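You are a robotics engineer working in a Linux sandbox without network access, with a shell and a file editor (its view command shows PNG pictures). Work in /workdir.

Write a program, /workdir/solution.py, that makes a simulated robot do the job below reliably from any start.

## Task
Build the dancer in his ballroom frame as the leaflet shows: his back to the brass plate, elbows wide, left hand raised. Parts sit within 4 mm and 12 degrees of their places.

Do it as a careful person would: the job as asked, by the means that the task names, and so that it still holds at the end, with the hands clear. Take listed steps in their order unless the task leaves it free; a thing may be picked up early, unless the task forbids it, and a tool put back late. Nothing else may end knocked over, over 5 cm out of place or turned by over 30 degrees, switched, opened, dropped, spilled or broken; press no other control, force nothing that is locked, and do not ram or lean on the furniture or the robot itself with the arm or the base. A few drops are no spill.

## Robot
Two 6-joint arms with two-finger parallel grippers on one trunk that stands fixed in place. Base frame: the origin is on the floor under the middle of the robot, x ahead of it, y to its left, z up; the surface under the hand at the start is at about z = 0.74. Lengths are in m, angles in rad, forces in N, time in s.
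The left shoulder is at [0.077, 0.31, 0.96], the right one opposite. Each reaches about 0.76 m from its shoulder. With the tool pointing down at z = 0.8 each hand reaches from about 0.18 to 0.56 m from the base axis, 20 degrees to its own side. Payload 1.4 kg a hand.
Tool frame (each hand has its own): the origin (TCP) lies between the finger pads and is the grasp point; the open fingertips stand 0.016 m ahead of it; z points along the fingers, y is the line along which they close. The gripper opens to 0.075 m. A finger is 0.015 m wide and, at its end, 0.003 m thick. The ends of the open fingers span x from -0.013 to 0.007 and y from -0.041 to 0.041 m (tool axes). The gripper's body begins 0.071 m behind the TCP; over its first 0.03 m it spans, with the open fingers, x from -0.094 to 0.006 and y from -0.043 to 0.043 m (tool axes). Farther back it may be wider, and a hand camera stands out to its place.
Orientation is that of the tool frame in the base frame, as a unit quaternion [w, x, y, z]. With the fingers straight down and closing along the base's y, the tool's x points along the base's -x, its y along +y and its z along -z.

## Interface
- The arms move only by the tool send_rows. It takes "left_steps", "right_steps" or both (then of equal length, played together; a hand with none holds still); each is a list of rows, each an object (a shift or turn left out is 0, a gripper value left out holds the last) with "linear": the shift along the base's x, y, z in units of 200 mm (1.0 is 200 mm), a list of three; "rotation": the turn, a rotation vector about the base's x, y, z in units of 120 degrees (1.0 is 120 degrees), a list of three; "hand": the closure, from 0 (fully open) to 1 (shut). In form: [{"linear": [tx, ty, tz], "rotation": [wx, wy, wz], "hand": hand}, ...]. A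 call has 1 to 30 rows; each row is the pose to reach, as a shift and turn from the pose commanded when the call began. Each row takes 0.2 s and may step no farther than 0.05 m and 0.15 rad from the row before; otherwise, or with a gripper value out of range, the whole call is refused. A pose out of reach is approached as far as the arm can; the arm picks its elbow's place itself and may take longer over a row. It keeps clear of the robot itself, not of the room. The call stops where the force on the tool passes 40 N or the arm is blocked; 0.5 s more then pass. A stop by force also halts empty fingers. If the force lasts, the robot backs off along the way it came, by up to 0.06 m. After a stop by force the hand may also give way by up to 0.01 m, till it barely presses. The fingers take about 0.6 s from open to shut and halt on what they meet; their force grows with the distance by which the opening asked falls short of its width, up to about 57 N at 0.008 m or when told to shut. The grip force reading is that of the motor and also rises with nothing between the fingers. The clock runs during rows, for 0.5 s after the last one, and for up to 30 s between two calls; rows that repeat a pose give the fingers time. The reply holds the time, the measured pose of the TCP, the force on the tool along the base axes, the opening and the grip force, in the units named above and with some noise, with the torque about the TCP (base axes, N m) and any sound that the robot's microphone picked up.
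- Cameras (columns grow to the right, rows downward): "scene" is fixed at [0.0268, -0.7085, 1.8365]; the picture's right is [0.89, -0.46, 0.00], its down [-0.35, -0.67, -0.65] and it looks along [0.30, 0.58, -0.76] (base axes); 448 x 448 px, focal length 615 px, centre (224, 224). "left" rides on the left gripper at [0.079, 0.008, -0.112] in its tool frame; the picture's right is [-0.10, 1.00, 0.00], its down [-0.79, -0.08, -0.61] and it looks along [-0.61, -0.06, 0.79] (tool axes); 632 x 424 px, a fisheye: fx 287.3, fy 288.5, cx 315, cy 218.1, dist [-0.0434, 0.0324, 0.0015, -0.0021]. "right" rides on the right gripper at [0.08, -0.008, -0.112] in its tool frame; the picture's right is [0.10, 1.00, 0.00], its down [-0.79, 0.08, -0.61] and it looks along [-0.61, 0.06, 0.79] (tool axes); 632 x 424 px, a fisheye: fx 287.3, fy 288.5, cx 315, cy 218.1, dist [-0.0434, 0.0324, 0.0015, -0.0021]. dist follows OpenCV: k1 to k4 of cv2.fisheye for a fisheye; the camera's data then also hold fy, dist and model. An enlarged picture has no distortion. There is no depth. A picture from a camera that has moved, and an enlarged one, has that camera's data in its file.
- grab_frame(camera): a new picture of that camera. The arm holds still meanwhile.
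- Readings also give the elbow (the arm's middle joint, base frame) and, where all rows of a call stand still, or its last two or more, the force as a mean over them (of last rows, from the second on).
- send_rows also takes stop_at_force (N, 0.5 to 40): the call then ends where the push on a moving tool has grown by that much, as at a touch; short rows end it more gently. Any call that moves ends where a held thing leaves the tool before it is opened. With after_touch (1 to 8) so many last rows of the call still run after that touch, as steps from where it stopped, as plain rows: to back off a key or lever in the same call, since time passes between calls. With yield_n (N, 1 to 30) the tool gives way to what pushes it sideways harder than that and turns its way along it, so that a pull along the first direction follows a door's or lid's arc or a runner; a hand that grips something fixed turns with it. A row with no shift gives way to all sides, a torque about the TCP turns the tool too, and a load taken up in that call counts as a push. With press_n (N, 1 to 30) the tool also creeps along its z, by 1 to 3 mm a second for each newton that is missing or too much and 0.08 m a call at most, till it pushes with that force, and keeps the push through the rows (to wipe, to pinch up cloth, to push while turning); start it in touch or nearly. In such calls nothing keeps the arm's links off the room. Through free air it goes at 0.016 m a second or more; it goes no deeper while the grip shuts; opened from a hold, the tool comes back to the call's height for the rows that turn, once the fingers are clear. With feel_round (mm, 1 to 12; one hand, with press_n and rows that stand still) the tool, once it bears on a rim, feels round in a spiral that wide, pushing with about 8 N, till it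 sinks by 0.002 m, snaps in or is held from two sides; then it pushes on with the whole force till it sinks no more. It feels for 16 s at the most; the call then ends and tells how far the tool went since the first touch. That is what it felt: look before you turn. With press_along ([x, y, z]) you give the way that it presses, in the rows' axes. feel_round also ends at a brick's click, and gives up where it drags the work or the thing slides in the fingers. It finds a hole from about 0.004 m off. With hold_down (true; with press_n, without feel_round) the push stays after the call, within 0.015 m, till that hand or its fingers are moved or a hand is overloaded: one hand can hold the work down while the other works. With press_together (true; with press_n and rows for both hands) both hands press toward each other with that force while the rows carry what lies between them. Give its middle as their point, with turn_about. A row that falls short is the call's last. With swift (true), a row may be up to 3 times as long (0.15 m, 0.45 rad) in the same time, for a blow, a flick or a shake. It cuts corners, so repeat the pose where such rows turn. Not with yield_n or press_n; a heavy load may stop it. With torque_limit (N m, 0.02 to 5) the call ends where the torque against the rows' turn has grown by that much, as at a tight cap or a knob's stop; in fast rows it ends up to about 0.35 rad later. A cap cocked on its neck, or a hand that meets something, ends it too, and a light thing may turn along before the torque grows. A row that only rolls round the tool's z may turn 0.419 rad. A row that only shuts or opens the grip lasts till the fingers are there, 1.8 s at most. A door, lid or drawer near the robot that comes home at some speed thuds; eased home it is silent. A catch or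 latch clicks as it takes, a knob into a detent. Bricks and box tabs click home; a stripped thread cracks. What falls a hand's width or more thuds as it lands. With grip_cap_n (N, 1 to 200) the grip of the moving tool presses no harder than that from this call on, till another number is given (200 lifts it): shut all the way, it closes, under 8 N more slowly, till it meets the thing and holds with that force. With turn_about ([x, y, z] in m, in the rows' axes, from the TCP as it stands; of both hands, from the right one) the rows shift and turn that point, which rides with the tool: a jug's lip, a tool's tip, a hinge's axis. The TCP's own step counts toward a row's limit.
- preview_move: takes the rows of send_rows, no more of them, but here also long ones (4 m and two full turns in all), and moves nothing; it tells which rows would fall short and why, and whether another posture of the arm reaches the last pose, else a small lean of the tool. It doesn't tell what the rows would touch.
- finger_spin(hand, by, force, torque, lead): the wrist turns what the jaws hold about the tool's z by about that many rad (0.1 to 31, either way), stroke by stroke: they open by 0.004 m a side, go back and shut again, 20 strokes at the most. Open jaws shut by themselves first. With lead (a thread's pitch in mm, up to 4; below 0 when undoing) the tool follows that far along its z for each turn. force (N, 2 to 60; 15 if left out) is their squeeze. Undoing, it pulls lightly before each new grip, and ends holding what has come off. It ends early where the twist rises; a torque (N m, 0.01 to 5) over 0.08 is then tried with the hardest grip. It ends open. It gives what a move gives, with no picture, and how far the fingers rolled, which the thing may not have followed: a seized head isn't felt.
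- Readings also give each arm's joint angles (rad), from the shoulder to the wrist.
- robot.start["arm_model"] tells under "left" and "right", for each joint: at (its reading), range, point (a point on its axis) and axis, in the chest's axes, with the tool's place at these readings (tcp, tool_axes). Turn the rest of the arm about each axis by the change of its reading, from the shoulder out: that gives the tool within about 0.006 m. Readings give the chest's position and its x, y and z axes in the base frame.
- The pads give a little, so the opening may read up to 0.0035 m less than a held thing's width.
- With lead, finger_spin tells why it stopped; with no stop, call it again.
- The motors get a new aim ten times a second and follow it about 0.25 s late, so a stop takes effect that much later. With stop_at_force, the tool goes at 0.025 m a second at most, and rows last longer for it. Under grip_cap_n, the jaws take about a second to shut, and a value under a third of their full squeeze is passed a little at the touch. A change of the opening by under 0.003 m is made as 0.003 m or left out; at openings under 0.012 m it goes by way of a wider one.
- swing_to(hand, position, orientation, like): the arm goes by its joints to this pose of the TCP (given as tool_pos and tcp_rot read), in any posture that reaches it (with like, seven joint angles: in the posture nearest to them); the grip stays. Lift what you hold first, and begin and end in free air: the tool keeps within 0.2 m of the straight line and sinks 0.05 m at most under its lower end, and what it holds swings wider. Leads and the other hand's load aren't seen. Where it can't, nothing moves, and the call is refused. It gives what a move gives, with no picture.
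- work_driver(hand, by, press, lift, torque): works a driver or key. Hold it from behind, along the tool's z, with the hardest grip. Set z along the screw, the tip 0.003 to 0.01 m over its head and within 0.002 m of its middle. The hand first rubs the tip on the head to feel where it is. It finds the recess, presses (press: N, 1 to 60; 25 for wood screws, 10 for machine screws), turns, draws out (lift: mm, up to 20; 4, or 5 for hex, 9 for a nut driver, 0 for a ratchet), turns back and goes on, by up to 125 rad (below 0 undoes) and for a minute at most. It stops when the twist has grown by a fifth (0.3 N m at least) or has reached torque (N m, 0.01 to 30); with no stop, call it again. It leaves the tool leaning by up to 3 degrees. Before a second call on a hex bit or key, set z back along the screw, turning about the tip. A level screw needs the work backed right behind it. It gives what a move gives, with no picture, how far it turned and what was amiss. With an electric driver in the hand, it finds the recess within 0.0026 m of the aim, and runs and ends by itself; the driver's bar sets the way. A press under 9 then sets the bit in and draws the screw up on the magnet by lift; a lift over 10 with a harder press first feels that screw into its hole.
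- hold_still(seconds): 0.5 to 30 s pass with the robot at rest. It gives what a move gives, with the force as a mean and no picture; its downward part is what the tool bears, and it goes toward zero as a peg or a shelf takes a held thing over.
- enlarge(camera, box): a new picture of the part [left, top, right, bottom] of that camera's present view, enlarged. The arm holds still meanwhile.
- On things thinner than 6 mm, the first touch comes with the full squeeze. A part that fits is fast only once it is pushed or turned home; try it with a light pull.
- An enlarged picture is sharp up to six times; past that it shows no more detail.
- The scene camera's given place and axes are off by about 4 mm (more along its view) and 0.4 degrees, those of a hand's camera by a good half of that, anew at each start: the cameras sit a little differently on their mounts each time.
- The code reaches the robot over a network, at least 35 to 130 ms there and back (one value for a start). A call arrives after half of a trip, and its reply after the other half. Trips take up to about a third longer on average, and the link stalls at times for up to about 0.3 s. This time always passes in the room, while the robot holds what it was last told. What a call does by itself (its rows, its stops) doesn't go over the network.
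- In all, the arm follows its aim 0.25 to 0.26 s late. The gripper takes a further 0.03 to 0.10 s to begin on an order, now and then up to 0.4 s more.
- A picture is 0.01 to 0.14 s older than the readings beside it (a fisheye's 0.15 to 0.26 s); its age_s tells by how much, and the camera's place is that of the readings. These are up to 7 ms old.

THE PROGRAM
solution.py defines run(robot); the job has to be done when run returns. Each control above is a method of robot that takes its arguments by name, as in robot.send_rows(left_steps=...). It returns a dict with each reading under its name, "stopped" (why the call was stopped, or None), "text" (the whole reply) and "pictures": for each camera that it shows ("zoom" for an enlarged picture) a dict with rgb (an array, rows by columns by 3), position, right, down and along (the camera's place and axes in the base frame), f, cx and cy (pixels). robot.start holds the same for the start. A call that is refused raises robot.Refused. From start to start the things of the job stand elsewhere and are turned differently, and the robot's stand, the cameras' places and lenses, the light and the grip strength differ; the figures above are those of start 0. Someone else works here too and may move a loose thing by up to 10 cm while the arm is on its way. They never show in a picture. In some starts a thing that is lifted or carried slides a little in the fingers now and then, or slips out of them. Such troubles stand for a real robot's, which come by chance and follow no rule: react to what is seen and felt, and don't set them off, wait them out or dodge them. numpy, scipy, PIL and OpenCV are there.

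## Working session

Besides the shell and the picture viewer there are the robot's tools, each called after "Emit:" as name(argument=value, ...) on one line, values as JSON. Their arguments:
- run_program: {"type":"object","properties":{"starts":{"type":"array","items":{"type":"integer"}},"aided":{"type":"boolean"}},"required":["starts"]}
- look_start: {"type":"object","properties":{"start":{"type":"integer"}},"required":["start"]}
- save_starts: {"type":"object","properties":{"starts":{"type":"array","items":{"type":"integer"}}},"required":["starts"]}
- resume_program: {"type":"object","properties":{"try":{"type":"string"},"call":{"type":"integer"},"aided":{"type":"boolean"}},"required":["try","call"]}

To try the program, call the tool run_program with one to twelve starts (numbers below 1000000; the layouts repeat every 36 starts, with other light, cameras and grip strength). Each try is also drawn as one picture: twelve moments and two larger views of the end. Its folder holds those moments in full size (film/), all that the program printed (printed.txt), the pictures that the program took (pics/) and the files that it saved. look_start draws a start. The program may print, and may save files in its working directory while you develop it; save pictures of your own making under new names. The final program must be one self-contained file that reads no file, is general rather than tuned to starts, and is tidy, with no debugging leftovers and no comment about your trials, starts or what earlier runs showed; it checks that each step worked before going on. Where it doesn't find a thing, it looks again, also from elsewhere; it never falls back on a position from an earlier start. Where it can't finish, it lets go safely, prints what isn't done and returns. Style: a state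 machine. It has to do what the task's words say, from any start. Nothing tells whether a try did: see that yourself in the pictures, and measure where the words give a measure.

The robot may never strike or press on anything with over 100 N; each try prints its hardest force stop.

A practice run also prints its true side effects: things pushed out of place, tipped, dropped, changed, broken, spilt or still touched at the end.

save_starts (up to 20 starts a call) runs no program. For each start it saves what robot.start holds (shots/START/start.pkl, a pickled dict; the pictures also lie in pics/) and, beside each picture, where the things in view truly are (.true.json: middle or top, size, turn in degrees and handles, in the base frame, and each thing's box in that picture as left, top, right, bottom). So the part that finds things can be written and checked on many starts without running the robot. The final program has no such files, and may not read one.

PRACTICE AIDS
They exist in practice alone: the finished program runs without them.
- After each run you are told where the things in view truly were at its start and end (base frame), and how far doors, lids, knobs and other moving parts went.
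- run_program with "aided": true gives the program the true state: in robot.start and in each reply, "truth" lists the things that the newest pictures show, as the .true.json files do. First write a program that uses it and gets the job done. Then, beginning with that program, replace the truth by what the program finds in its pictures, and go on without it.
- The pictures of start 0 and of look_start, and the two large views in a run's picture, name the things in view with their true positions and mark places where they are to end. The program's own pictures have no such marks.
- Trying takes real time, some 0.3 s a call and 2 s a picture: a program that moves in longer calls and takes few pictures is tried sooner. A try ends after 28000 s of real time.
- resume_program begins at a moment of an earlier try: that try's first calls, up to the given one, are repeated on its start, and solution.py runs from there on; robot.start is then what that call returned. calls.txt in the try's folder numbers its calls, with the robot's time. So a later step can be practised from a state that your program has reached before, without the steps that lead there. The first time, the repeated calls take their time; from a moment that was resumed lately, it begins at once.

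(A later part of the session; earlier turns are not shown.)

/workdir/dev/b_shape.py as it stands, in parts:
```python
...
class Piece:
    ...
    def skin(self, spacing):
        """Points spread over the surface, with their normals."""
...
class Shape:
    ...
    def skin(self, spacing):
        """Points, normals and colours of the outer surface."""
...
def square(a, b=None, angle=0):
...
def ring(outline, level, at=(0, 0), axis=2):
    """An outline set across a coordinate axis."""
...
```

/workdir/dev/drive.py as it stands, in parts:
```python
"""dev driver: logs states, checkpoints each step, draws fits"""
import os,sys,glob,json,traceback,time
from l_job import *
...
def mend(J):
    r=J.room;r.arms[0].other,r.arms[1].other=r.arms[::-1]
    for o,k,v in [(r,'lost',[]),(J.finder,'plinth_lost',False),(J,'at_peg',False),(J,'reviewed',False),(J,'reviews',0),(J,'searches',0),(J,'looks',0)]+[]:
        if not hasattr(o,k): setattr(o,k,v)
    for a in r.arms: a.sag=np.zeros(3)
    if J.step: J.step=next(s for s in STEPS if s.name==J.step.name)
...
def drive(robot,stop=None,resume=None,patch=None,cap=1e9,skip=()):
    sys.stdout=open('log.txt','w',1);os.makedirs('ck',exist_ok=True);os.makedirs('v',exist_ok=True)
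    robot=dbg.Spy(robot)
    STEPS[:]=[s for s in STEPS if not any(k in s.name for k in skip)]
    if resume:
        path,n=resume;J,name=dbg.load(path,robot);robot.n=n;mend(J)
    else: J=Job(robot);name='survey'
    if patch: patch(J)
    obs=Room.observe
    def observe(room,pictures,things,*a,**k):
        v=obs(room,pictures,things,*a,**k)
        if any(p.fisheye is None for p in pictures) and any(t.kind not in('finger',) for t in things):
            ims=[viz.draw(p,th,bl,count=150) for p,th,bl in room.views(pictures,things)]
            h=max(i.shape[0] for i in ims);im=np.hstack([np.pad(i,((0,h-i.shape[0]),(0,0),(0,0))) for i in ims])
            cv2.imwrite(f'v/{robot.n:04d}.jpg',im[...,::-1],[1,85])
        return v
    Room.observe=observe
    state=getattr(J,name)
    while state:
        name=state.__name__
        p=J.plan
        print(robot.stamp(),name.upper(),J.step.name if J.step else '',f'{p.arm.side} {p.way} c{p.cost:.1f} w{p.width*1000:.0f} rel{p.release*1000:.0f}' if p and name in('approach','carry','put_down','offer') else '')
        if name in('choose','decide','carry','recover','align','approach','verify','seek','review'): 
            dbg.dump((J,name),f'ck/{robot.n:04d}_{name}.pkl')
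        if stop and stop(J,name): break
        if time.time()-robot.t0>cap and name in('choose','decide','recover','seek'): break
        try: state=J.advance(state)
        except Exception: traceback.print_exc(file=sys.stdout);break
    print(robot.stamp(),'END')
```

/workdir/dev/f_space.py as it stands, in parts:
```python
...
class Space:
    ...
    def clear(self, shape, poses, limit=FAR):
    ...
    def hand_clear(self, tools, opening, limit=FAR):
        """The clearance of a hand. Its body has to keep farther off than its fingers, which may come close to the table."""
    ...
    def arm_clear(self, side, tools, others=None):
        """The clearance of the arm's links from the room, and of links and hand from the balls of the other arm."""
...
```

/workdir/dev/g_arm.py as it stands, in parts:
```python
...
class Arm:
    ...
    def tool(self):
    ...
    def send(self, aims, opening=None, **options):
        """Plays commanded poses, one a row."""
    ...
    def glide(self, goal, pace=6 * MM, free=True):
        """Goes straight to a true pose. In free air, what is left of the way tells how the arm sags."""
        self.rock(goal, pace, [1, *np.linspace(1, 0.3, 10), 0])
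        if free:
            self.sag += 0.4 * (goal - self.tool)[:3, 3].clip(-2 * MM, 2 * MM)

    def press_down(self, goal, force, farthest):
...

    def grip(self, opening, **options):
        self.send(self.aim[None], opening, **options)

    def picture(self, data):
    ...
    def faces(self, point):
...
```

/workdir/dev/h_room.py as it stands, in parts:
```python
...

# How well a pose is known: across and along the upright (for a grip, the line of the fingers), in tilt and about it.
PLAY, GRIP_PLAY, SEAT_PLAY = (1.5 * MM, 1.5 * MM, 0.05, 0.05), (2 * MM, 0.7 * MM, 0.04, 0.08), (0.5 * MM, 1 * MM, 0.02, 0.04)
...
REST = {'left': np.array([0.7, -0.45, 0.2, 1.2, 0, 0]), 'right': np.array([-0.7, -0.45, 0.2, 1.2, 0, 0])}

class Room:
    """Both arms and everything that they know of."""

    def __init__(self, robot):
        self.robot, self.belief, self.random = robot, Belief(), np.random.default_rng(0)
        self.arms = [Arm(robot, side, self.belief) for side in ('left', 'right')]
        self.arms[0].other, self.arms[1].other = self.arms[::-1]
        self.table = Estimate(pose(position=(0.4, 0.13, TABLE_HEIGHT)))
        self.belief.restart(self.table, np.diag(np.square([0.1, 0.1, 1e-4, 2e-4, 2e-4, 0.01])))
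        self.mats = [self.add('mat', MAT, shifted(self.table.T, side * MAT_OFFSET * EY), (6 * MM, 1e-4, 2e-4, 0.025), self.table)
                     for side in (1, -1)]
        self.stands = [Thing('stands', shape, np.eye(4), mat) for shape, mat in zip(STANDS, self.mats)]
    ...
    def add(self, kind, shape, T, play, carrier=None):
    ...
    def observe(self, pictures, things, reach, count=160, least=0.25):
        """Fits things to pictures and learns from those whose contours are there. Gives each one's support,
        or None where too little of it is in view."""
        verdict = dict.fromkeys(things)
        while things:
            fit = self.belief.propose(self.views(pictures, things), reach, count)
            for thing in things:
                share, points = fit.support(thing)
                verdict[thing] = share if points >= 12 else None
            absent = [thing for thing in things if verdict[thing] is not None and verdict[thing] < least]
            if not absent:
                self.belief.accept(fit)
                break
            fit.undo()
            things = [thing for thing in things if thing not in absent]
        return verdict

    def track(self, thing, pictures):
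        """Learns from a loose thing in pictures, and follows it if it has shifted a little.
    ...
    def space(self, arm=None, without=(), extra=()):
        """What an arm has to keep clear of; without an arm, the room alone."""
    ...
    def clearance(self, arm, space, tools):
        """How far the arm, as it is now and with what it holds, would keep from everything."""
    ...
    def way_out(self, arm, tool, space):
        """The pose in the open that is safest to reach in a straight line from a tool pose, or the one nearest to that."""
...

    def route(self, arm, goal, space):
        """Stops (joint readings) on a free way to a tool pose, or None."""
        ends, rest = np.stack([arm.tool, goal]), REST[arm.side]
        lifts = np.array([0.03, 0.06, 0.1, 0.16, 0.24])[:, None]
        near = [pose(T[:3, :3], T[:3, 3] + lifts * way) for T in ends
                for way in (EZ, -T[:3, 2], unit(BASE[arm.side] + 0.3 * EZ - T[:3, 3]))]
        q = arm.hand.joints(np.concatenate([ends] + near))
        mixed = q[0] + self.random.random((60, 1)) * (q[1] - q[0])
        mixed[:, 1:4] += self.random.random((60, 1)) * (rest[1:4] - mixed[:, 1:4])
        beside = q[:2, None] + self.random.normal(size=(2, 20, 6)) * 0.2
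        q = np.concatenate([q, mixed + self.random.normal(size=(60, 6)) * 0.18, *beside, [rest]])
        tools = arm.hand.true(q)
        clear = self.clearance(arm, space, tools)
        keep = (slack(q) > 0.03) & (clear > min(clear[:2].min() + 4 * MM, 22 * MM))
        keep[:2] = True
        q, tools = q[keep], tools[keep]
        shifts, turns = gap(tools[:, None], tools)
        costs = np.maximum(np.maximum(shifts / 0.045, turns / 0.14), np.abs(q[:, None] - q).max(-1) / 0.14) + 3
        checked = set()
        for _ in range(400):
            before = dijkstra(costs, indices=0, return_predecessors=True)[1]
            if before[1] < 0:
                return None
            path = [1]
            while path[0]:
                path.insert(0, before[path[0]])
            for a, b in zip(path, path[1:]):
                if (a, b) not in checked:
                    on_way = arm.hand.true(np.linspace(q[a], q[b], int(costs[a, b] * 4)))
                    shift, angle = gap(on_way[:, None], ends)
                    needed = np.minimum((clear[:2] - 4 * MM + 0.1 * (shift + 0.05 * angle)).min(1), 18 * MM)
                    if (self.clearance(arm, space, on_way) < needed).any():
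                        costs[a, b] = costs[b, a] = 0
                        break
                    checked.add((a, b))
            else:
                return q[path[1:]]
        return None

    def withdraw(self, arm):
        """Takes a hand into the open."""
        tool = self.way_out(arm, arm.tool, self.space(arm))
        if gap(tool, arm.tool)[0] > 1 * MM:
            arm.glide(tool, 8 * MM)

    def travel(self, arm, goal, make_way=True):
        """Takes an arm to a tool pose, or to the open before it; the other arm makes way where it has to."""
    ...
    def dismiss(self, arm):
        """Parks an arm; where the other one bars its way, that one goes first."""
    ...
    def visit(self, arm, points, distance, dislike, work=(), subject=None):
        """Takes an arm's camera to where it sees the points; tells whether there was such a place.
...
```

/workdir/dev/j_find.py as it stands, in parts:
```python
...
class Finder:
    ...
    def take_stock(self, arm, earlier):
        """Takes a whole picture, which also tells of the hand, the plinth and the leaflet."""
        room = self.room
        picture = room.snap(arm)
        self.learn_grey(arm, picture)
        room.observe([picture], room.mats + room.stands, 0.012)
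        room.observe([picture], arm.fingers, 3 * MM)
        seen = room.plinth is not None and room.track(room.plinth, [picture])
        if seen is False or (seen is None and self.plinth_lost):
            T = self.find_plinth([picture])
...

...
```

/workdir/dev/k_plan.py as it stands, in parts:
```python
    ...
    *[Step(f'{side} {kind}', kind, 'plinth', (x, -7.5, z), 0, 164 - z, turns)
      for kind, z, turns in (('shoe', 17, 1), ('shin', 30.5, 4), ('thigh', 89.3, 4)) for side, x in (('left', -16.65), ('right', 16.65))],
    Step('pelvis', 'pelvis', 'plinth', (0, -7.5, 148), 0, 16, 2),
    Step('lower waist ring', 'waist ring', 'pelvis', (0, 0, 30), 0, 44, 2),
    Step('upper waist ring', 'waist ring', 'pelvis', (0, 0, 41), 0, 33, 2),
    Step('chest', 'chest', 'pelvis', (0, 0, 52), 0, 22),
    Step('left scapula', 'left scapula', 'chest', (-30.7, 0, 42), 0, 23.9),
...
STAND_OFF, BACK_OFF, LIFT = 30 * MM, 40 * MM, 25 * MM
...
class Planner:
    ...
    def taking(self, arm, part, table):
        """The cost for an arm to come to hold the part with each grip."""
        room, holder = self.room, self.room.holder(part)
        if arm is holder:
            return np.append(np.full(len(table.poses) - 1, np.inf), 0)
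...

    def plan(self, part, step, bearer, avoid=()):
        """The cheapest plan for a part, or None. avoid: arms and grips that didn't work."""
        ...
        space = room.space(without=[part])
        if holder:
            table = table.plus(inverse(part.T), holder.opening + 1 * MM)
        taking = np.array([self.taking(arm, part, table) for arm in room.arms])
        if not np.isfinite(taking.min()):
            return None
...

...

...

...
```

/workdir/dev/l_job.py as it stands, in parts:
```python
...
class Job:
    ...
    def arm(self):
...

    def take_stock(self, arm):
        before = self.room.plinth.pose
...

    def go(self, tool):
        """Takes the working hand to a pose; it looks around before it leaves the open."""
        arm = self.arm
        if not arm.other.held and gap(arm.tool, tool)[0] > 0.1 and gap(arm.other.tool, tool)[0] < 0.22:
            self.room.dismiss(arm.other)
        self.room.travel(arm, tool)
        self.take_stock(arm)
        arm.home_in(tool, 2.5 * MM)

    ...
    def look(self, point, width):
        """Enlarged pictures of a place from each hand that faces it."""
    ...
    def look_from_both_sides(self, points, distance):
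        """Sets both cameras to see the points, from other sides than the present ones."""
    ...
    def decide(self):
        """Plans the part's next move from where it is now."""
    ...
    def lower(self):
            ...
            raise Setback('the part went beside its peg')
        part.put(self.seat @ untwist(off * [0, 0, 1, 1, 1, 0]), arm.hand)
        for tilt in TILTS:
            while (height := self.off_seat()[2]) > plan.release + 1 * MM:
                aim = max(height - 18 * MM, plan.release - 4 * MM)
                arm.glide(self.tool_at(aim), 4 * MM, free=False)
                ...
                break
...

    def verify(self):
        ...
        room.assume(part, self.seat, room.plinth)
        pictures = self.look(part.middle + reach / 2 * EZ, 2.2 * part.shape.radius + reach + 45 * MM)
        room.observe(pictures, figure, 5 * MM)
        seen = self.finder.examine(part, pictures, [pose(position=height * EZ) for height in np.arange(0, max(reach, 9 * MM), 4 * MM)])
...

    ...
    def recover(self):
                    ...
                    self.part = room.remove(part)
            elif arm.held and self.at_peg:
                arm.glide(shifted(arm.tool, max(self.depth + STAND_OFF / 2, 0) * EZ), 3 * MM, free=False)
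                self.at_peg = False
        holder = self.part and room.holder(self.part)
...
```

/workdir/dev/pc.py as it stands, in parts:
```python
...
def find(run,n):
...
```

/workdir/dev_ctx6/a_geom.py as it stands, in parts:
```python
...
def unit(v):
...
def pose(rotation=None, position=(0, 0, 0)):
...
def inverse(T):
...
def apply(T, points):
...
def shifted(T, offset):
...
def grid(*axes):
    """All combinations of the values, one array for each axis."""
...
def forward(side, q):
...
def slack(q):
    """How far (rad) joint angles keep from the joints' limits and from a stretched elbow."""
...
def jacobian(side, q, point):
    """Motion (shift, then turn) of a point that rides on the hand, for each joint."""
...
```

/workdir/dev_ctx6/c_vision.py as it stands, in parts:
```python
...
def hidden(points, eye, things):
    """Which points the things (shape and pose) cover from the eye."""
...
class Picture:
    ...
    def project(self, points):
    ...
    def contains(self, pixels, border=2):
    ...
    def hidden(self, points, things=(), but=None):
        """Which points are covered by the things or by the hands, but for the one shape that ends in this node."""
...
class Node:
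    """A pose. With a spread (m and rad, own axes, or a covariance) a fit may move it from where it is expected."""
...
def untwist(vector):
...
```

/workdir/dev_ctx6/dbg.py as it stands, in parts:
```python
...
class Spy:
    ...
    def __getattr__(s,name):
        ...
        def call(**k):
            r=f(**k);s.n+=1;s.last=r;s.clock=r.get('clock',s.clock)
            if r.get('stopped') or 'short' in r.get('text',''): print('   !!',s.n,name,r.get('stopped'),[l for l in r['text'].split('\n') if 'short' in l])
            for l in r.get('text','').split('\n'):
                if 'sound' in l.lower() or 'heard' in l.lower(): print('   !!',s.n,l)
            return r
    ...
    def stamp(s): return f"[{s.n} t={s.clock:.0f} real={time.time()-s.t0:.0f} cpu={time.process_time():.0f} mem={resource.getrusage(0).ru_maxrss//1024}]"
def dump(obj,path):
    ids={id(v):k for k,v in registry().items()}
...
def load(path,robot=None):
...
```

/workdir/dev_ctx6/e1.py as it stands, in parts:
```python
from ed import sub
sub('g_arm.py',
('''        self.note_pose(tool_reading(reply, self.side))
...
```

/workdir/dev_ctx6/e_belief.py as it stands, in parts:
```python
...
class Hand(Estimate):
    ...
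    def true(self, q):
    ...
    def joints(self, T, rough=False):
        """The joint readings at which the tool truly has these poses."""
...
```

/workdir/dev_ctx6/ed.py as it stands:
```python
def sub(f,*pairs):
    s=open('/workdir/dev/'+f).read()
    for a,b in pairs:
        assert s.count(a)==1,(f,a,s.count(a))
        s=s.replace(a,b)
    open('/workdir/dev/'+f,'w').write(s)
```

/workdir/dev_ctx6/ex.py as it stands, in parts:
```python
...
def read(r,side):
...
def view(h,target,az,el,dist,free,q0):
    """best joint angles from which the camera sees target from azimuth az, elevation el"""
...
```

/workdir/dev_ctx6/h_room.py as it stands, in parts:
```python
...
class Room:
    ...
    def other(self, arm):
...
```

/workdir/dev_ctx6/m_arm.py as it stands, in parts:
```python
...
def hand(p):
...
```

View /workdir/pics/t.png

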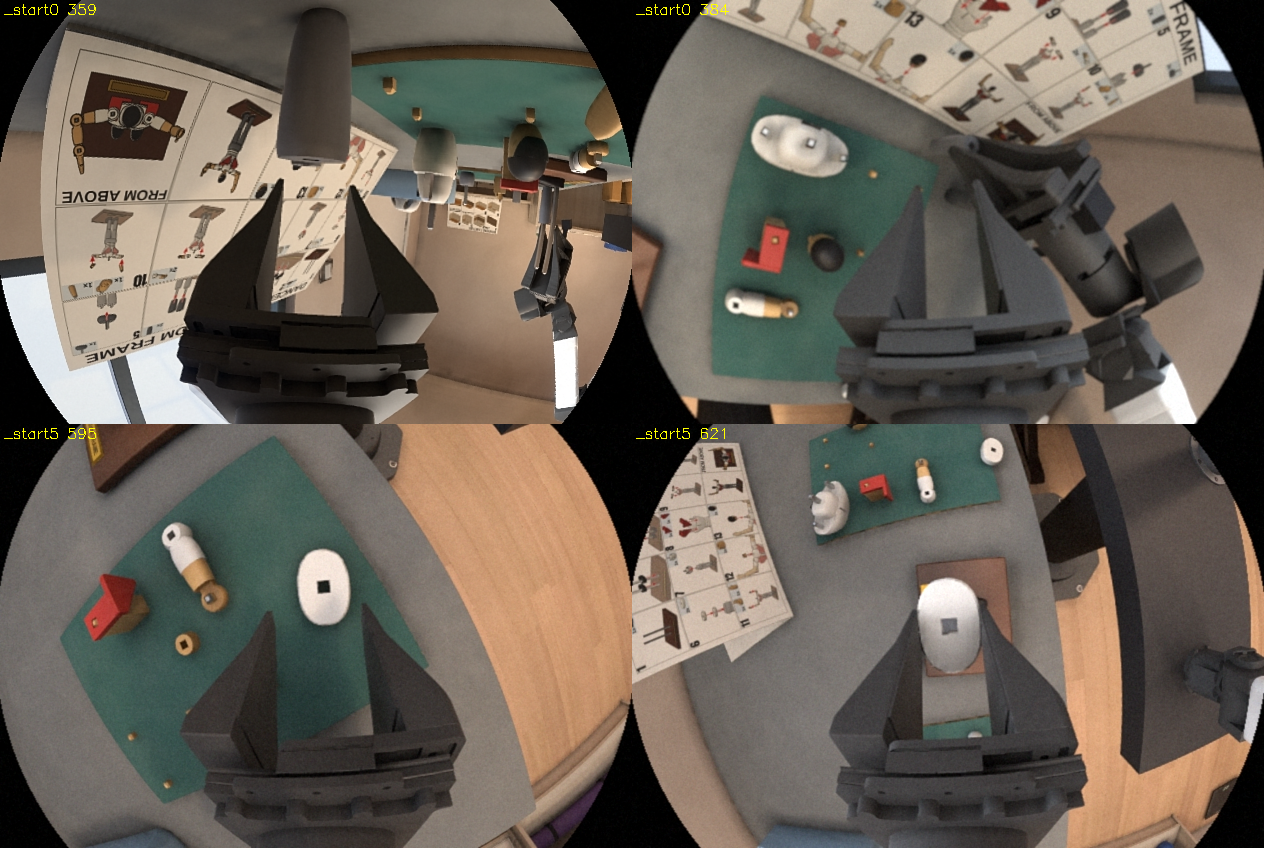

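```bash
cd /workdir/runs; for s in 4 9; do sed -n '1,/APPROACH/p' 029_start$s/log.txt | grep -v "hole facing" | awk '!/attempt 0 share 0.[789]/' | cut -c1-150; done; sed -n '/^\[773 /,$p' 029_start0/log.txt | cut -c1-170; sed -n '/^\[368 /,/^\[434 /p' 029_start9/log.txt | cut -c1-170 | grep -v "^   \(peg\|glided\|lowered\)"
```

```text
[0 t=0 real=0 cpu=0 mem=96] SURVEY pelvis 
   found head attempt 0 share 0.68 [ 519.8 -215.8  758.7]
   found shoe attempt 1 share 0.92 [620.3 453.2 755.1]
   found shoe attempt 1 share 0.89 [349.8  11.6 754.7]
   found neck ring attempt 1 share 0.92 [460.4 455.3 753.1]
[140 t=118 real=440 cpu=79 mem=388] SEEK pelvis 
   found upper arm attempt 3 share 0.48 [ 846.3 -306.8  786.9]
[299 t=280 real=841 cpu=163 mem=417] CHOOSE pelvis 
[299 t=280 real=841 cpu=164 mem=417] APPROACH pelvis left seat c0.3 w8 rel2
[0 t=0 real=0 cpu=0 mem=96] SURVEY pelvis 
   found chest attempt 0 share 0.68 [ 559.3 -113.1  797.5]
   found head attempt 0 share 0.69 [ 605.1 -196.8  759.9]
   found neck ring attempt 1 share 0.93 [471.9 432.3 753.8]
[154 t=143 real=549 cpu=81 mem=417] SEEK pelvis 
[316 t=312 real=906 cpu=138 mem=417] CHOOSE pelvis 
[316 t=312 real=907 cpu=139 mem=417] APPROACH pelvis left seat c0.4 w37 rel2
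[773 t=1421 real=2612 cpu=149 mem=343] CHOOSE chest 
[773 t=1421 real=2613 cpu=150 mem=343] APPROACH left scapula left table c8.3 w4 rel0
   examine 2 left scapula 0.88/125 0.88/124 2 best 0.88 moved [ -0.3  -0.    0.1   8.5 -20.3   7.3]
[783 t=1438 real=2633 cpu=152 mem=343] TAKE left scapula 
   width 3.8 4.0 miss [ 0.4  0.2 -0.9 -1.9  3.  -3.2]
[790 t=1453 real=2648 cpu=152 mem=343] GAUGE left scapula 
   examine 2 left scapula 0.92/112 0.93/111 2 best 0.92 moved [-0.3 -0.5 -0.2  4.3 -4.1 13.3]
[793 t=1454 real=2652 cpu=152 mem=343] DECIDE left scapula 
[793 t=1454 real=2652 cpu=153 mem=343] PUT_DOWN left scapula left table c7.0 w5 rel0
left scapula: no free way for the left arm
[795 t=1464 real=2684 cpu=175 mem=343] RECOVER left scapula 
[795 t=1464 real=2684 cpu=175 mem=343] GAUGE left scapula 
   examine 2 left scapula 0.90/109 0.90/107 2 best 0.90 moved [-0.2 -0.  -0.3 -5.3  7.7 -1. ]
[800 t=1491 real=2715 cpu=176 mem=343] DECIDE left scapula 
[800 t=1491 real=2715 cpu=176 mem=343] END
[368 t=446 real=1121 cpu=144 mem=417] CHOOSE pelvis 
[368 t=446 real=1122 cpu=144 mem=417] APPROACH lower waist ring left seat c1.9 w33 rel13
   examine 2 waist ring 0.78/89 0.79/91 2 best 0.78 moved [  0.5  -0.2  -0.5  44.6 -31.    1.6]
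[379 t=469 real=1155 cpu=147 mem=417] TAKE lower waist ring 
   width 33.1 32.3 miss [ 1.1 -0.1 -0.9  0.4 -0.7  1.1]
[386 t=484 real=1181 cpu=148 mem=417] GAUGE lower waist ring 
   examine 2 waist ring 0.82/78 0.83/79 2 best 0.82 moved [-0.3  0.2 -0.7 17.   0.8  7.7]
[389 t=486 real=1187 cpu=148 mem=417] DECIDE lower waist ring 
[389 t=486 real=1187 cpu=148 mem=417] CARRY lower waist ring left seat c0.9 w33 rel13
lower waist ring: no free way for the right arm
[393 t=496 real=1241 cpu=182 mem=417] RECOVER lower waist ring 
[396 t=540 real=1320 cpu=207 mem=417] GAUGE lower waist ring 
   examine 2 waist ring 0.61/47 0.79/76 2 best 0.79 moved [-1.8  0.2 -2.6  1.2  7.6  4.6]
[401 t=548 real=1337 cpu=208 mem=417] DECIDE lower waist ring 
[401 t=548 real=1337 cpu=208 mem=417] CARRY lower waist ring left seat c0.5 w33 rel2
[410 t=566 real=1377 cpu=209 mem=417] ALIGN lower waist ring 
[418 t=576 real=1401 cpu=209 mem=417] THREAD lower waist ring 
   tap [ 0.3  0.5 -6.4  2.2 -6.9  0.9]
[425 t=592 real=1435 cpu=209 mem=417] LOWER lower waist ring 
[431 t=612 real=1474 cpu=209 mem=417] VERIFY lower waist ring 
   examine 2 waist ring 0.69/84 0.69/83 0.70/89 0.35/21 4 best 0.69 moved [ 0.1  0.2  0.1 -3.5 -6.6 -0.9]
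   verify True [ 0.3  0.1  0.6 -1.9 -9.6  2.6]
   seated [-0.   0.1 -0.1  0.2 -5.9  4.6] on plinth [ -0.1  -7.1 178.9  -6.1  -5.5   4.6]
[434 t=613 real=1479 cpu=210 mem=417] CHOOSE lower waist ring 
```

```bash
cd /workdir/dev; cat f_space.py; python - <<'E'
import numpy as np,glob
from a_geom import *
R=[]
for f in glob.glob('../runs/029_*/glides.txt'):
    for l in open(f):
        side,nf,count,q,dq,dp,dr,sag,F,M=eval(l)
        q=np.array(q);T=forward(side,q);J=jacobian(side,q,T[:3,3]);R.append((nf,*dq,*(J.T@np.r_[F,M]),*dp,*dr,*sag))
R=np.array(R);print(len(R))
for j in range(6):
    x,y=R[:,1+j],R[:,7+j];k=x@y/(x@x);print(j,'K',round(k,1),'corr',round(np.corrcoef(x,y)[0,1],2),'sd',x.std().round(4))
m=R[:,0]==12
print('pos err mm pct',np.percentile(np.linalg.norm(R[m,13:16],axis=1)*1000,[25,50,75,90]),'sag',np.percentile(np.linalg.norm(R[m,19:22],axis=1)*1000,[50,90,99]))
E
```

```text
from e_belief import *


# ---------------------------------------------------------------- free space

FAR = 25 * MM
BALL_LINKS = np.array([ball[0] for ball in BALLS])
BALL_CENTRES = np.array([[*np.multiply(ball[1], MM), 1] for ball in BALLS])
BALL_RADII = np.array([ball[2] for ball in BALLS]) * MM
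BALL_SHAPES = [Shape(lathe(BLACK, [(-r, r * 0.4), (-r * 0.5, r * 0.9), (r * 0.5, r * 0.9), (r, r * 0.4)], count=8))
               for r in BALL_RADII / MM]


def ball_centres(side, q):
    frames = np.stack(links(side, q), -3)
    return np.einsum('...kij,kj->...ki', frames[..., BALL_LINKS, :3, :], BALL_CENTRES)


def jaw(side, opening):
    """The pose of a finger in its tool's axes."""
    return pose(position=np.multiply.outer(side * np.asarray(opening) / 2, EY))


def hand_outline(tool, opening):
    """The shapes of a hand, with their poses."""
    return [(FINGERS[side], tool @ jaw(side, opening)) for side in (1, -1)] + [(PALM, tool)]


def beside(points, T, half):
    """How far points lie beside a level rectangle (negative over it)."""
    return (np.abs((points[..., :2] - T[:2, 3]) @ T[:2, :2]) - half).max(-1)


class Space:
    """The table top and a set of obstacles (shape and pose), and how far a hand keeps from them."""

    def __init__(self, obstacles, mats=None, plinth=None, balls=None):
        self.mats, self.plinth, self.balls = mats, plinth, balls
        self.bundles = np.concatenate([apply(T, shape.cloud()) for shape, T in obstacles]).astype(np.float32)
        self.centres = (self.bundles.min(1) + self.bundles.max(1)) / 2
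        self.radii = np.linalg.norm(self.bundles - self.centres[:, None], axis=-1).max(1)
        self.tree = None

    def off_mats(self, points):
        return np.minimum(*[beside(points, T, MAT_HALF) for T in self.mats])

    def ground(self, points, border=2 * MM):
        """The height of the table, mat or plinth under points."""
        on_plinth = self.plinth is not None and beside(points, self.plinth, PLINTH_HALF) < -3 * MM
        return TABLE_HEIGHT + np.maximum(MAT_HEIGHT * (self.off_mats(points) < border), PLINTH_HEIGHT * on_plinth)

    def above(self, shape, poses):
        """How high a shape keeps above the ground."""
        points = apply(poses, shape.hull)
        return (points[..., 2] - self.ground(points)).min(-1)

    def apart(self, shape, poses, limit=FAR):
        """The distance between a shape, in each of its poses, and the obstacles."""
        out = np.full(len(poses), limit)
        for first in range(0, len(poses), 100):
            back = inverse(poses[first:first + 100]).astype(np.float32)
            outside = (np.abs(apply(back, self.centres) - shape.middle) - shape.half).max(-1)
            which, bundle = np.nonzero(outside < self.radii + limit)
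            if len(which):
                local = self.bundles[bundle] @ back[which, :3, :3].transpose(0, 2, 1) + back[which, None, :3, 3]
                np.minimum.at(out, first + which, shape.distance(local).min(1))
        return out

    def clear(self, shape, poses, limit=FAR):
        apart = self.apart(shape, poses, limit)
        return apart if self.mats is None else np.minimum(apart, self.above(shape, poses))

    def hand_clear(self, tools, opening, limit=FAR):
        """The clearance of a hand. Its body has to keep farther off than its fingers, which may come close to the table."""
        jaws = [(SOLID_FINGERS[side], tools @ jaw(side, opening)) for side in (1, -1)]
        out = np.full(len(tools), limit)
        if self.mats is not None:
            out = np.min([out, self.above(PALM, tools) - 4 * MM] + [3 * self.above(*finger) + 2 * MM for finger in jaws], 0)
        for shape, poses, margin in [(*finger, 0) for finger in jaws] + [(PALM, tools, 4 * MM)]:
            k = out > -5 * MM
            out[k] = np.minimum(out[k], self.apart(shape, poses[k], limit + margin) - margin)
        return out

    def arm_clear(self, side, tools, others=None):
        """The clearance of the arm's links from the room, and of links and hand from the balls of the other arm."""
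        others = self.balls if others is None else others
        self.tree = self.tree or cKDTree(self.bundles.reshape(-1, 3)[::2])
        balls = ball_centres(side, solve_joints(side, tools))
        centres, radii = balls[:, 3:], BALL_RADII[3:]
        apart = np.minimum(self.tree.query(centres, distance_upper_bound=0.1)[0], centres[..., 2] - TABLE_HEIGHT - MAT_HEIGHT)
        out = (apart - radii).min(1) - 8 * MM
        if others is not None:
            links_apart = np.linalg.norm(centres[:, :, None] - others, axis=-1) - radii[:, None] - BALL_RADII
            local = apply(inverse(tools), others)
            hand_apart = np.minimum(PALM.depth(local), HAND_ROOM.depth(local)) - BALL_RADII
            out = np.minimum(out, np.minimum(links_apart.min((1, 2)), hand_apart.min(1)) - 15 * MM)
        own = apply(inverse(tools), balls[:, :5])
        return np.minimum(out, (np.minimum(PALM.depth(own), HAND_ROOM.depth(own)) - BALL_RADII[:5]).min(1))
1138
0 K 9.5 corr 0.06 sd 0.002
1 K -43.2 corr -0.39 sd 0.0052
2 K -55.5 corr -0.24 sd 0.0048
3 K -5.2 corr -0.05 sd 0.009
4 K -9.5 corr -0.33 sd 0.0054
5 K -2.9 corr -0.11 sd 0.0035
pos err mm pct [0.96953597 1.62941635 2.81113593 4.89182992] sag [1.23693169 3.01263388 8.13695275]
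```

```bash
cd /workdir/runs; for s in 4 9; do sed -n '1,/APPROACH/p' 029_start$s/log.txt | grep -v "hole facing" | sed 's/   found //;s/attempt /a/;s/share //' | tr '\n' ';' | tr -s ' '; echo; done; ls 029_start4/ck | head -4; ls 029_start4
```

```text
[0 t=0 real=0 cpu=0 mem=96] SURVEY pelvis ;chest a0 0.75 [587.9 -29.7 795.8];upper arm a0 0.83 [426.9 348.4 758.5];pelvis a0 0.84 [576.5 359.7 785.6];waist ring a0 0.88 [405.1 587.4 748.6];left scapula a0 0.85 [506.7 374.3 775.1];level forearm a0 0.73 [506.6 -74.6 757.8];waist ring a0 0.82 [345.2 -63.3 755.4];right scapula a0 0.79 [530. 29.3 752.1];thigh a0 0.84 [ 651. -158. 769.6];thigh a0 0.89 [575.5 612.5 770.9];head a0 0.68 [ 519.8 -215.8 758.7];shin a0 0.87 [487.2 609.9 769. ];shin a0 0.87 [646.7 -60.9 768. ];level hand a0 0.72 [ 312.3 -213.7 750.8];raised forearm a0 0.87 [417.5 458.5 778.9];raised hand a0 0.86 [508.1 440.8 767.6];shoe a1 0.92 [620.3 453.2 755.1];shoe a1 0.89 [349.8 11.6 754.7];neck ring a1 0.92 [460.4 455.3 753.1];[140 t=118 real=440 cpu=79 mem=388] SEEK pelvis ;upper arm a3 0.48 [ 846.3 -306.8 786.9];[299 t=280 real=841 cpu=163 mem=417] CHOOSE pelvis ;[299 t=280 real=841 cpu=164 mem=417] APPROACH pelvis left seat c0.3 w8 rel2;
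[0 t=0 real=0 cpu=0 mem=96] SURVEY pelvis ;upper arm a0 0.81 [433.3 265.8 759.5];chest a0 0.68 [ 559.3 -113.1 797.5];upper arm a0 0.78 [ 390.6 -132.4 758.7];level forearm a0 0.73 [ 348.8 -277.8 759.8];pelvis a0 0.76 [559. 258.4 786.1];waist ring a0 0.90 [ 292.1 -190.1 755.1];left scapula a0 0.82 [319.2 216.9 744.8];waist ring a0 0.77 [383.4 447.7 753.3];level hand a0 0.74 [ 256.3 -276.9 750.8];right scapula a0 0.75 [ 460.2 -123.4 775.2];head a0 0.69 [ 605.1 -196.8 759.9];thigh a0 0.86 [564. 490.5 772.1];shoe a0 0.80 [340.3 281.9 755.5];shoe a0 0.89 [283. -83.5 752.1];shin a0 0.83 [ 510.5 -318.3 769.8];thigh a0 0.73 [ 462. -225.8 779.3];raised forearm a0 0.71 [441.3 381.7 778.9];raised hand a0 0.74 [506.8 380.2 769. ];neck ring a1 0.93 [471.9 432.3 753.8];[154 t=143 real=549 cpu=81 mem=417] SEEK pelvis ;shin a0 0.85 [561.8 428.2 777.2];[316 t=312 real=906 cpu=138 mem=417] CHOOSE pelvis ;[316 t=312 real=907 cpu=139 mem=417] APPROACH pelvis left seat c0.4 w37 rel2;
0140_seek.pkl
0299_approach.pkl
0299_choose.pkl
0320_carry.pkl
calls.txt
ck
film
film.png
glides.txt
log.txt
pics
printed.txt
solution.py
v
```

View /workdir/runs/029_start4/pics/000_scene.png

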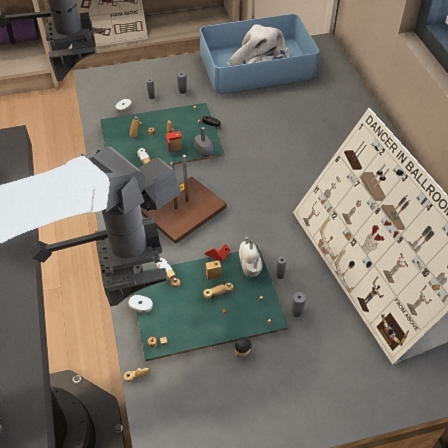

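```bash
cd /workdir/dev; df -h /workdir | tail -1; du -sh ../runs; python - <<'E'
from ed import sub
sub('dbg.py',("s.clock=r.get('clock',s.clock)\n","""s.clock=r.get('clock',s.clock)
            if not isinstance(s.robot,Replay):
                with open('replies.pkl','ab') as out: pickle.dump((s.n,name,{**r,'pictures':{c:{**p,'rgb':None} for c,p in r.get('pictures',{}).items()}}),out)
"""),
("def dump(obj,path):","""class Diverged(Exception): pass
class Replay:
    \"\"\"serves the recorded replies of a run from call n+1 on\"\"\"
    class Refused(Exception): pass
    def __init__(s,run,n=0):
        s.run,s.n,s.replies=run,n,{}
        with open(f'/workdir/runs/{run}/replies.pkl','rb') as f:
            while f.peek(1):
                k,name,r=pickle.load(f);s.replies[k]=name,r
        p=f'/workdir/runs/{run}/start.pkl';s.start=pickle.load(open(p,'rb')) if os.path.exists(p) else None
    def __getattr__(s,name):
        def call(**k):
            import pc,cv2
            s.n+=1
            if s.n not in s.replies or s.replies[s.n][0]!=name: raise Diverged((s.n,name))
            r=s.replies[s.n][1]
            if name in('grab_frame','enlarge'): r={**r,'pictures':{c:{**p,'rgb':cv2.imread(pc.find(s.run,s.n))[...,::-1]} for c,p in r['pictures'].items()}}
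            return r
        return call
def dump(obj,path):"""))
sub('drive.py',("    robot=dbg.Spy(robot)\n","    pickle.dump(dict(robot.start),open('start.pkl','wb'));robot=dbg.Spy(robot)\n"),("import os,sys,glob,json,traceback,time","import os,sys,glob,json,traceback,time,pickle"))
E
cat > t13.py <<'E'
import dbg,sys,time
from l_job import *
np.set_printoptions(precision=2,suppress=True,linewidth=200)
J,name=dbg.load('../runs/029_start0/ck/0793_decide.pkl');room=J.room
J.decide();arm=J.arm;part=J.part
goal=shifted(J.plan.goal, LIFT * EZ) @ inverse(part.T)
sp=room.space(arm)
print('q',arm.hand.q,'other',arm.other.hand.q,'goal q',arm.hand.joints(goal),goal[:3,3],J.plan.goal[:3,3])
for a in room.arms: print(a.side,room.clearance(a,room.space(a),a.tool[None]))
w=room.way_out(arm,goal,sp)
print(room.clearance(arm,sp,np.stack([goal,w])),room.clearance(arm,room.space(),np.stack([goal,w])),w[:3,3],arm.hand.joints(w))
E
python t13.py
```

```text
/dev/vda        252G  7.8G   74G  10% /
6.3G	../runs
q [ 0.13  0.49  0.33  0.51 -0.16  0.35] other [ 0.64  1.27 -0.82  0.28  1.04  0.37] goal q [-0.91  0.56  0.2   0.48  0.03 -0.38] [ 0.31 -0.03  0.81] [ 0.32 -0.    0.76]
left [0.01]
right [0.03]
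[-0.05  0.01] [0.02 0.01] [0.25 0.05 0.81] [-0.91  0.24  0.68  0.32  0.04 -0.38]
```

```bash
cd /workdir/dev; cat >> t13.py <<'E'
def setq(a,q):
    a.hand.q=q;a.hand.T=a.hand.true(q)
setq(arm.other,REST['right']);sp=room.space(arm)
w=room.way_out(arm,goal,sp)
def parts(T):
    T=np.array(T);return np.array([sp.hand_clear(T,arm.opening),sp.arm_clear(arm.side,T),sp.clear(part.shape,T@part.T)])*1000
print(parts([arm.tool,goal,w]),w[:3,3],arm.hand.joints(w))
print(parts([shifted(w,z*EZ) for z in np.arange(0,.3,.02)]))
print([slack(arm.hand.joints(shifted(w,z*EZ))).round(2) for z in np.arange(0,.3,.02)])
w0=room.way_out(arm,arm.tool,sp);print(w0[:3,3],arm.tool[:3,3]);setq(arm,arm.hand.joints(w0))
for k in range(4):
    t=time.time();print(room.route(arm,w,sp),time.time()-t)
E
python t13.py
```

```text
q [ 0.13  0.49  0.33  0.51 -0.16  0.35] other [ 0.64  1.27 -0.82  0.28  1.04  0.37] goal q [-0.91  0.56  0.2   0.48  0.03 -0.38] [ 0.31 -0.03  0.81] [ 0.32 -0.    0.76]
left [0.01]
right [0.03]
[-0.05  0.01] [0.02 0.01] [0.25 0.05 0.81] [-0.91  0.24  0.68  0.32  0.04 -0.38]
[[ 25.    21.72  21.72]
 [ 93.   113.36 113.36]
 [ 12.15  18.65  18.65]] [ 0.31 -0.03  0.81] [-0.91  0.56  0.2   0.48  0.03 -0.38]
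[[ 21.72  25.    25.    25.    25.    25.    25.    25.    25.    25.    25.    25.    25.    25.    25.  ]
 [113.36 118.97 123.09 106.41  96.04 102.94  98.71  80.25  76.62  80.96  84.17  86.    85.94  82.53  71.27]
 [ 18.65  25.    25.    25.    25.    25.    25.    25.    25.    25.    25.    25.    25.    25.    25.  ]]
[np.float64(0.62), np.float64(0.6), np.float64(0.58), np.float64(0.56), np.float64(0.54), np.float64(0.51), np.float64(0.48), np.float64(0.44), np.float64(0.4), np.float64(0.35), np.float64(0.3), np.float64(0.21), np.float64(0.1), np.float64(-0.03), np.float64(-0.28)]
[0.43 0.32 0.81] [0.43 0.33 0.81]
None 12.17046070098877
None 12.145445823669434
None 12.203946352005005
None 12.360785007476807
```

```bash
cd /workdir/dev; python - <<'E'
from ed import sub
s=open('h_room.py').read()
a=s.index("    def route(");b=s.index("    def withdraw(")
s=s[:a]+'''    def route(self, arm, goal, space):
        """Stops (joint readings) on a free way to a tool pose, or None."""
        ends, rest = np.stack([arm.tool, goal]), REST[arm.side]
        lifts = np.array([0.03, 0.06, 0.1, 0.16, 0.24])[:, None]
        near = [pose(T[:3, :3], T[:3, 3] + lifts * way) for T in ends
                for way in (EZ, -T[:3, 2], unit(BASE[arm.side] + 0.3 * EZ - T[:3, 3]))]
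        q = arm.hand.joints(np.concatenate([ends] + near))
        mixed = q[0] + self.random.random((60, 1)) * (q[1] - q[0])
        mixed[:, 1:4] += self.random.random((60, 1)) * (RAISED[1] - mixed[:, 1:4])
        beside = q[:2, None] + self.random.normal(size=(2, 20, 6)) * 0.2
        raised = [[end[0], *posture, *share * end[4:]] for end in q[:2] for posture in RAISED for share in (0, 1)]
        q = np.concatenate([q, mixed + self.random.normal(size=(60, 6)) * 0.18, *beside, raised, [rest]])
        tools = arm.hand.true(q)
        clear = self.clearance(arm, space, tools)
        keep = (slack(q) > 0.03) & (clear > min(clear[:2].min() + 4 * MM, 22 * MM))
        keep[:2] = True
        q, tools = q[keep], tools[keep]
        shifts, turns = gap(tools[:, None], tools)
        rows = np.maximum(np.maximum(shifts / 0.045, turns / 0.14), np.abs(q[:, None] - q).max(-1) / 0.14) + 3
        costs, checked = rows.copy(), set()
        for _ in range(200):
            before = dijkstra(costs, indices=0, return_predecessors=True)[1]
            if before[1] < 0:
                return None
            path = [1]
            while path[0]:
                path.insert(0, before[path[0]])
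            for a, b in zip(path, path[1:]):
                if (a, b) not in checked:
                    leg = np.linspace(q[a], q[b], int(rows[a, b] * 4))
                    on_way = arm.hand.true(leg)
                    shift, angle = gap(on_way[:, None], ends)
                    spare = self.clearance(arm, space, on_way) - np.minimum((clear[:2] - 4 * MM + 0.1 * (shift + 0.05 * angle)).min(1), 18 * MM)
                    if spare.min() < 0:
                        costs += 2 * (costs > 0) * np.exp(-(passing(q - leg[spare.argmin()]) / 0.25) ** 2)
                        costs[a, b] = costs[b, a] = 0
                        break
                    checked.add((a, b))
            else:
                return q[path[1:]]
        return None

'''+s[b:]
open('h_room.py','w').write(s)
sub('h_room.py',("# How well a pose is known","""def passing(points):
    \"\"\"How near to the origin the straight line between each two of the points passes.\"\"\"
    products = points @ points.T
    own = np.diag(products)[:, None]
    lengths = own + own.T - 2 * products + 1e-9
    share = ((own - products) / lengths).clip(0, 1)
    return np.sqrt((own - 2 * share * (own - products) + share ** 2 * lengths).clip(0))


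# How well a pose is known"""),
("\n\n\nclass Room:","\nRAISED = np.array([(-0.45, 0.2, 1.2), (-0.45, -0.1, 1.1), (-0.3, -0.5, 1), (0, -0.6, 0.6)])    # shoulder, elbow and wrist of high postures\n\n\nclass Room:"),
("""        verdict = dict.fromkeys(things)
        while things:""","""        verdict = dict.fromkeys(things)
        while things and pictures:"""))
E
python t13.py | tail -16; cat > t14.py <<'E'
import dbg,sys,time
from l_job import *
np.set_printoptions(precision=2,suppress=True,linewidth=200)
J,name=dbg.load('../runs/029_start9/ck/0393_recover.pkl');room=J.room
for a in room.arms:
    sp=room.space(a);print(a.side,a.hand.q,a.tool[:3,3],room.clearance(a,sp,a.tool[None]),sp.hand_clear(a.tool[None],a.opening),sp.arm_clear(a.side,a.tool[None]),a.held)
    print(room.way_out(a,a.tool,sp)[:3,3])
    t=time.time();print(room.route(a,a.hand.true(REST[a.side]),sp),time.time()-t)
E
python t14.py
```

```text
 [113.36 118.97 123.09 106.41  96.04 102.94  98.71  80.25  76.62  80.96  84.17  86.    85.94  82.53  71.27]
 [ 18.65  25.    25.    25.    25.    25.    25.    25.    25.    25.    25.    25.    25.    25.    25.  ]]
[np.float64(0.62), np.float64(0.6), np.float64(0.58), np.float64(0.56), np.float64(0.54), np.float64(0.51), np.float64(0.48), np.float64(0.44), np.float64(0.4), np.float64(0.35), np.float64(0.3), np.float64(0.21), np.float64(0.1), np.float64(-0.03), np.float64(-0.28)]
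[0.43 0.32 0.81] [0.43 0.33 0.81]
[[ 0.14 -0.25  0.39  1.21 -0.17  0.36]
 [-0.89 -0.21  0.39  1.06  0.03 -0.36]
 [-0.91  0.56  0.2   0.48  0.03 -0.38]] 1.2838752269744873
[[ 0.14 -0.25  0.39  1.21 -0.17  0.36]
 [-0.89 -0.21  0.39  1.06  0.03 -0.36]
 [-0.91  0.56  0.2   0.48  0.03 -0.38]] 1.258409023284912
[[ 0.14 -0.25  0.39  1.21 -0.17  0.36]
 [-0.66 -0.14  0.1   1.23 -0.11 -0.15]
 [-0.91  0.56  0.2   0.48  0.03 -0.38]] 1.30686616897583
[[ 0.19  0.21  0.06  1.08 -0.17  0.41]
 [-0.56 -0.41  0.35  1.3   0.19 -0.27]
 [-0.91  0.56  0.2   0.48  0.03 -0.38]] 0.9216933250427246
left [-0.55  0.51 -0.52  1.36  0.02 -0.08] [0.41 0.08 1.01] [0.02] [0.03] [0.02] <e_belief.Thing object at 0x7f441d181d60>
[0.41 0.08 1.01]
[[ 0.7  -0.45  0.2   1.2   0.    0.  ]] 0.6836681365966797
right [ 1.16  1.01 -0.16 -0.52  0.08 -0.99] [0.36 0.3  0.85] [0.02] [0.02] [0.08] None
[0.36 0.3  0.85]
None 5.443058252334595
```

```bash
cd /workdir/dev; python - <<'E'
from ed import sub
sub('g_arm.py',
("""    def grip(self, opening, **options):
        self.send(self.aim[None], opening, **options)
""","""    def grip(self, opening, force=200):
        self.send(self.aim[None], opening, grip_cap_n=force)
"""),
("            self.sag += 0.4 * (goal - self.tool)[:3, 3].clip(-2 * MM, 2 * MM)\n","            self.sag = np.clip(self.sag + 0.4 * (goal - self.tool)[:3, 3].clip(-2 * MM, 2 * MM), -3.5 * MM, 3.5 * MM)\n"))
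sub('l_job.py',
("""        arm = self.arm
        if not arm.other.held and gap(arm.tool, tool)[0] > 0.1 and gap(arm.other.tool, tool)[0] < 0.22:
            self.room.dismiss(arm.other)
        self.room.travel(arm, tool)
""","""        arm, other = self.arm, self.arm.other
        crossed = (tool - other.tool)[1, 3] * BASE[arm.side][1] < 0
        if not other.held and gap(arm.tool, tool)[0] > 0.1 and (crossed or gap(other.tool, tool)[0] < 0.22):
            self.room.dismiss(other)
        self.room.travel(arm, tool, make_way=not other.held)
"""),
("""        \"\"\"Guides the part down its peg, and lets go. Where the part sticks, it is pressed and rocked.\"\"\"""",
 """        \"\"\"Guides the part down its peg in a light grip, in which it can set itself straight, and lets go.
        Where the part sticks, it is pressed and rocked.\"\"\""""),
("""        part.put(self.seat @ untwist(off * [0, 0, 1, 1, 1, 0]), arm.hand)
""","""        part.put(self.seat @ untwist(off * [0, 0, 1, 1, 1, 0]), arm.hand)
        arm.grip(0, LIGHT_GRIP)
        print('   light %.1f %.1f'%(arm.opening*1000,arm.robot.last[arm.side+'_gripper_force'])) #DBG
"""),
("TILTS = ","LIGHT_GRIP = 6    # N\nTILTS = "),
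("""            elif arm.held and self.at_peg:
""","""            elif arm.held and self.at_peg:
                arm.grip(0)
"""),
("""        if holder:
            self.plan.arm = holder
""","""        if holder:
            self.finder.look_at_plinth(holder.other)
            self.plan.arm = holder
"""),
("""        pictures = self.look(part.middle + reach / 2 * EZ, 2.2 * part.shape.radius + reach + 45 * MM)
""","""        if not any(arm.faces(part.middle) for arm in room.arms):
            self.look_from_both_sides(apply(self.seat, part.shape.skin(part.shape.radius / 2)[0]), 0.22)
        pictures = self.look(part.middle + reach / 2 * EZ, 2.2 * part.shape.radius + reach + 45 * MM)
"""))
sub('j_find.py',
("        seen = room.plinth is not None and room.track(room.plinth, [picture])\n",
 "        seen = room.plinth is not None and (room.track(room.plinth, [picture]) if self.shows_plinth(picture) else None)\n"),
("    def take_stock(self","""    def shows_plinth(self, picture):
        \"\"\"Whether the plinth's place is in plain view.\"\"\"
        room = self.room
        points = apply(room.plinth.pose, ring(np.transpose(grid(*np.linspace(-PLINTH_HALF, PLINTH_HALF, 6).T)), PLINTH_HEIGHT + 1 * MM))
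        covers = [(thing.shape, thing.pose) for thing in room.parts]
        shown = picture.contains(picture.project(points), 10) & ~picture.hidden(points, covers)
        return shown.mean() > 0.55 and unit(picture.pose[:3, 3] - points.mean(0))[2] > 0.4

    def look_at_plinth(self, arm):
        corners = apply(self.room.plinth.pose, ring(square(*PLINTH_HALF), PLINTH_HEIGHT + 1 * MM))
        if self.room.visit(arm, corners, 0.3, lambda ways: 3 * np.abs(ways[:, 2] - 0.7)):
            self.take_stock(arm, [])

    def take_stock(self"""),
("""        room, holder = self.room, self.room.holder(part)
        fingers = [""","""        if not pictures:
            return False
        room, holder = self.room, self.room.holder(part)
        fingers = ["""))
sub('k_plan.py',("('shin', 30.5, 4), ('thigh', 89.3, 4))","('shin', 30.7, 4), ('thigh', 90.1, 4))"),
("(0, -7.5, 148), 0, 16, 2)","(0, -7.5, 149.5), 0, 14.5, 2)"),
("(0, 0, 41), 0, 33, 2)","(0, 0, 40.9), 0, 33.1, 2)"),("(0, 0, 52), 0, 22)","(0, 0, 51.4), 0, 22.6)"))
E
sed -i "s/^    for a in r.arms: a.sag=np.zeros(3)/    pass/" drive.py
cat > /workdir/solution.py <<'E'
import os
os.environ['OMP_NUM_THREADS']=os.environ['OPENBLAS_NUM_THREADS']='1'
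import sys;sys.path.insert(0,'/workdir/dev')
import drive
def run(robot):
    drive.drive(robot,cap=4200,skip=('shoe','shin','thigh'),stop=lambda J,name:J.setbacks>4 or J.grips>6)
E
python - <<'E'
import dbg
from l_job import *
J,name=dbg.load('../runs/029_start9/ck/0393_recover.pkl');room=J.room
p=room.arms[0].lens;p.chain=[Node(room.arms[0].tool@room.arms[0].camera)]
print(J.finder.shows_plinth(p))
E
rm -rf ../runs/00[1-4]_* ../runs/00[7-9]_* ../runs/01[0-3]_*/pics
```

```text
True
```

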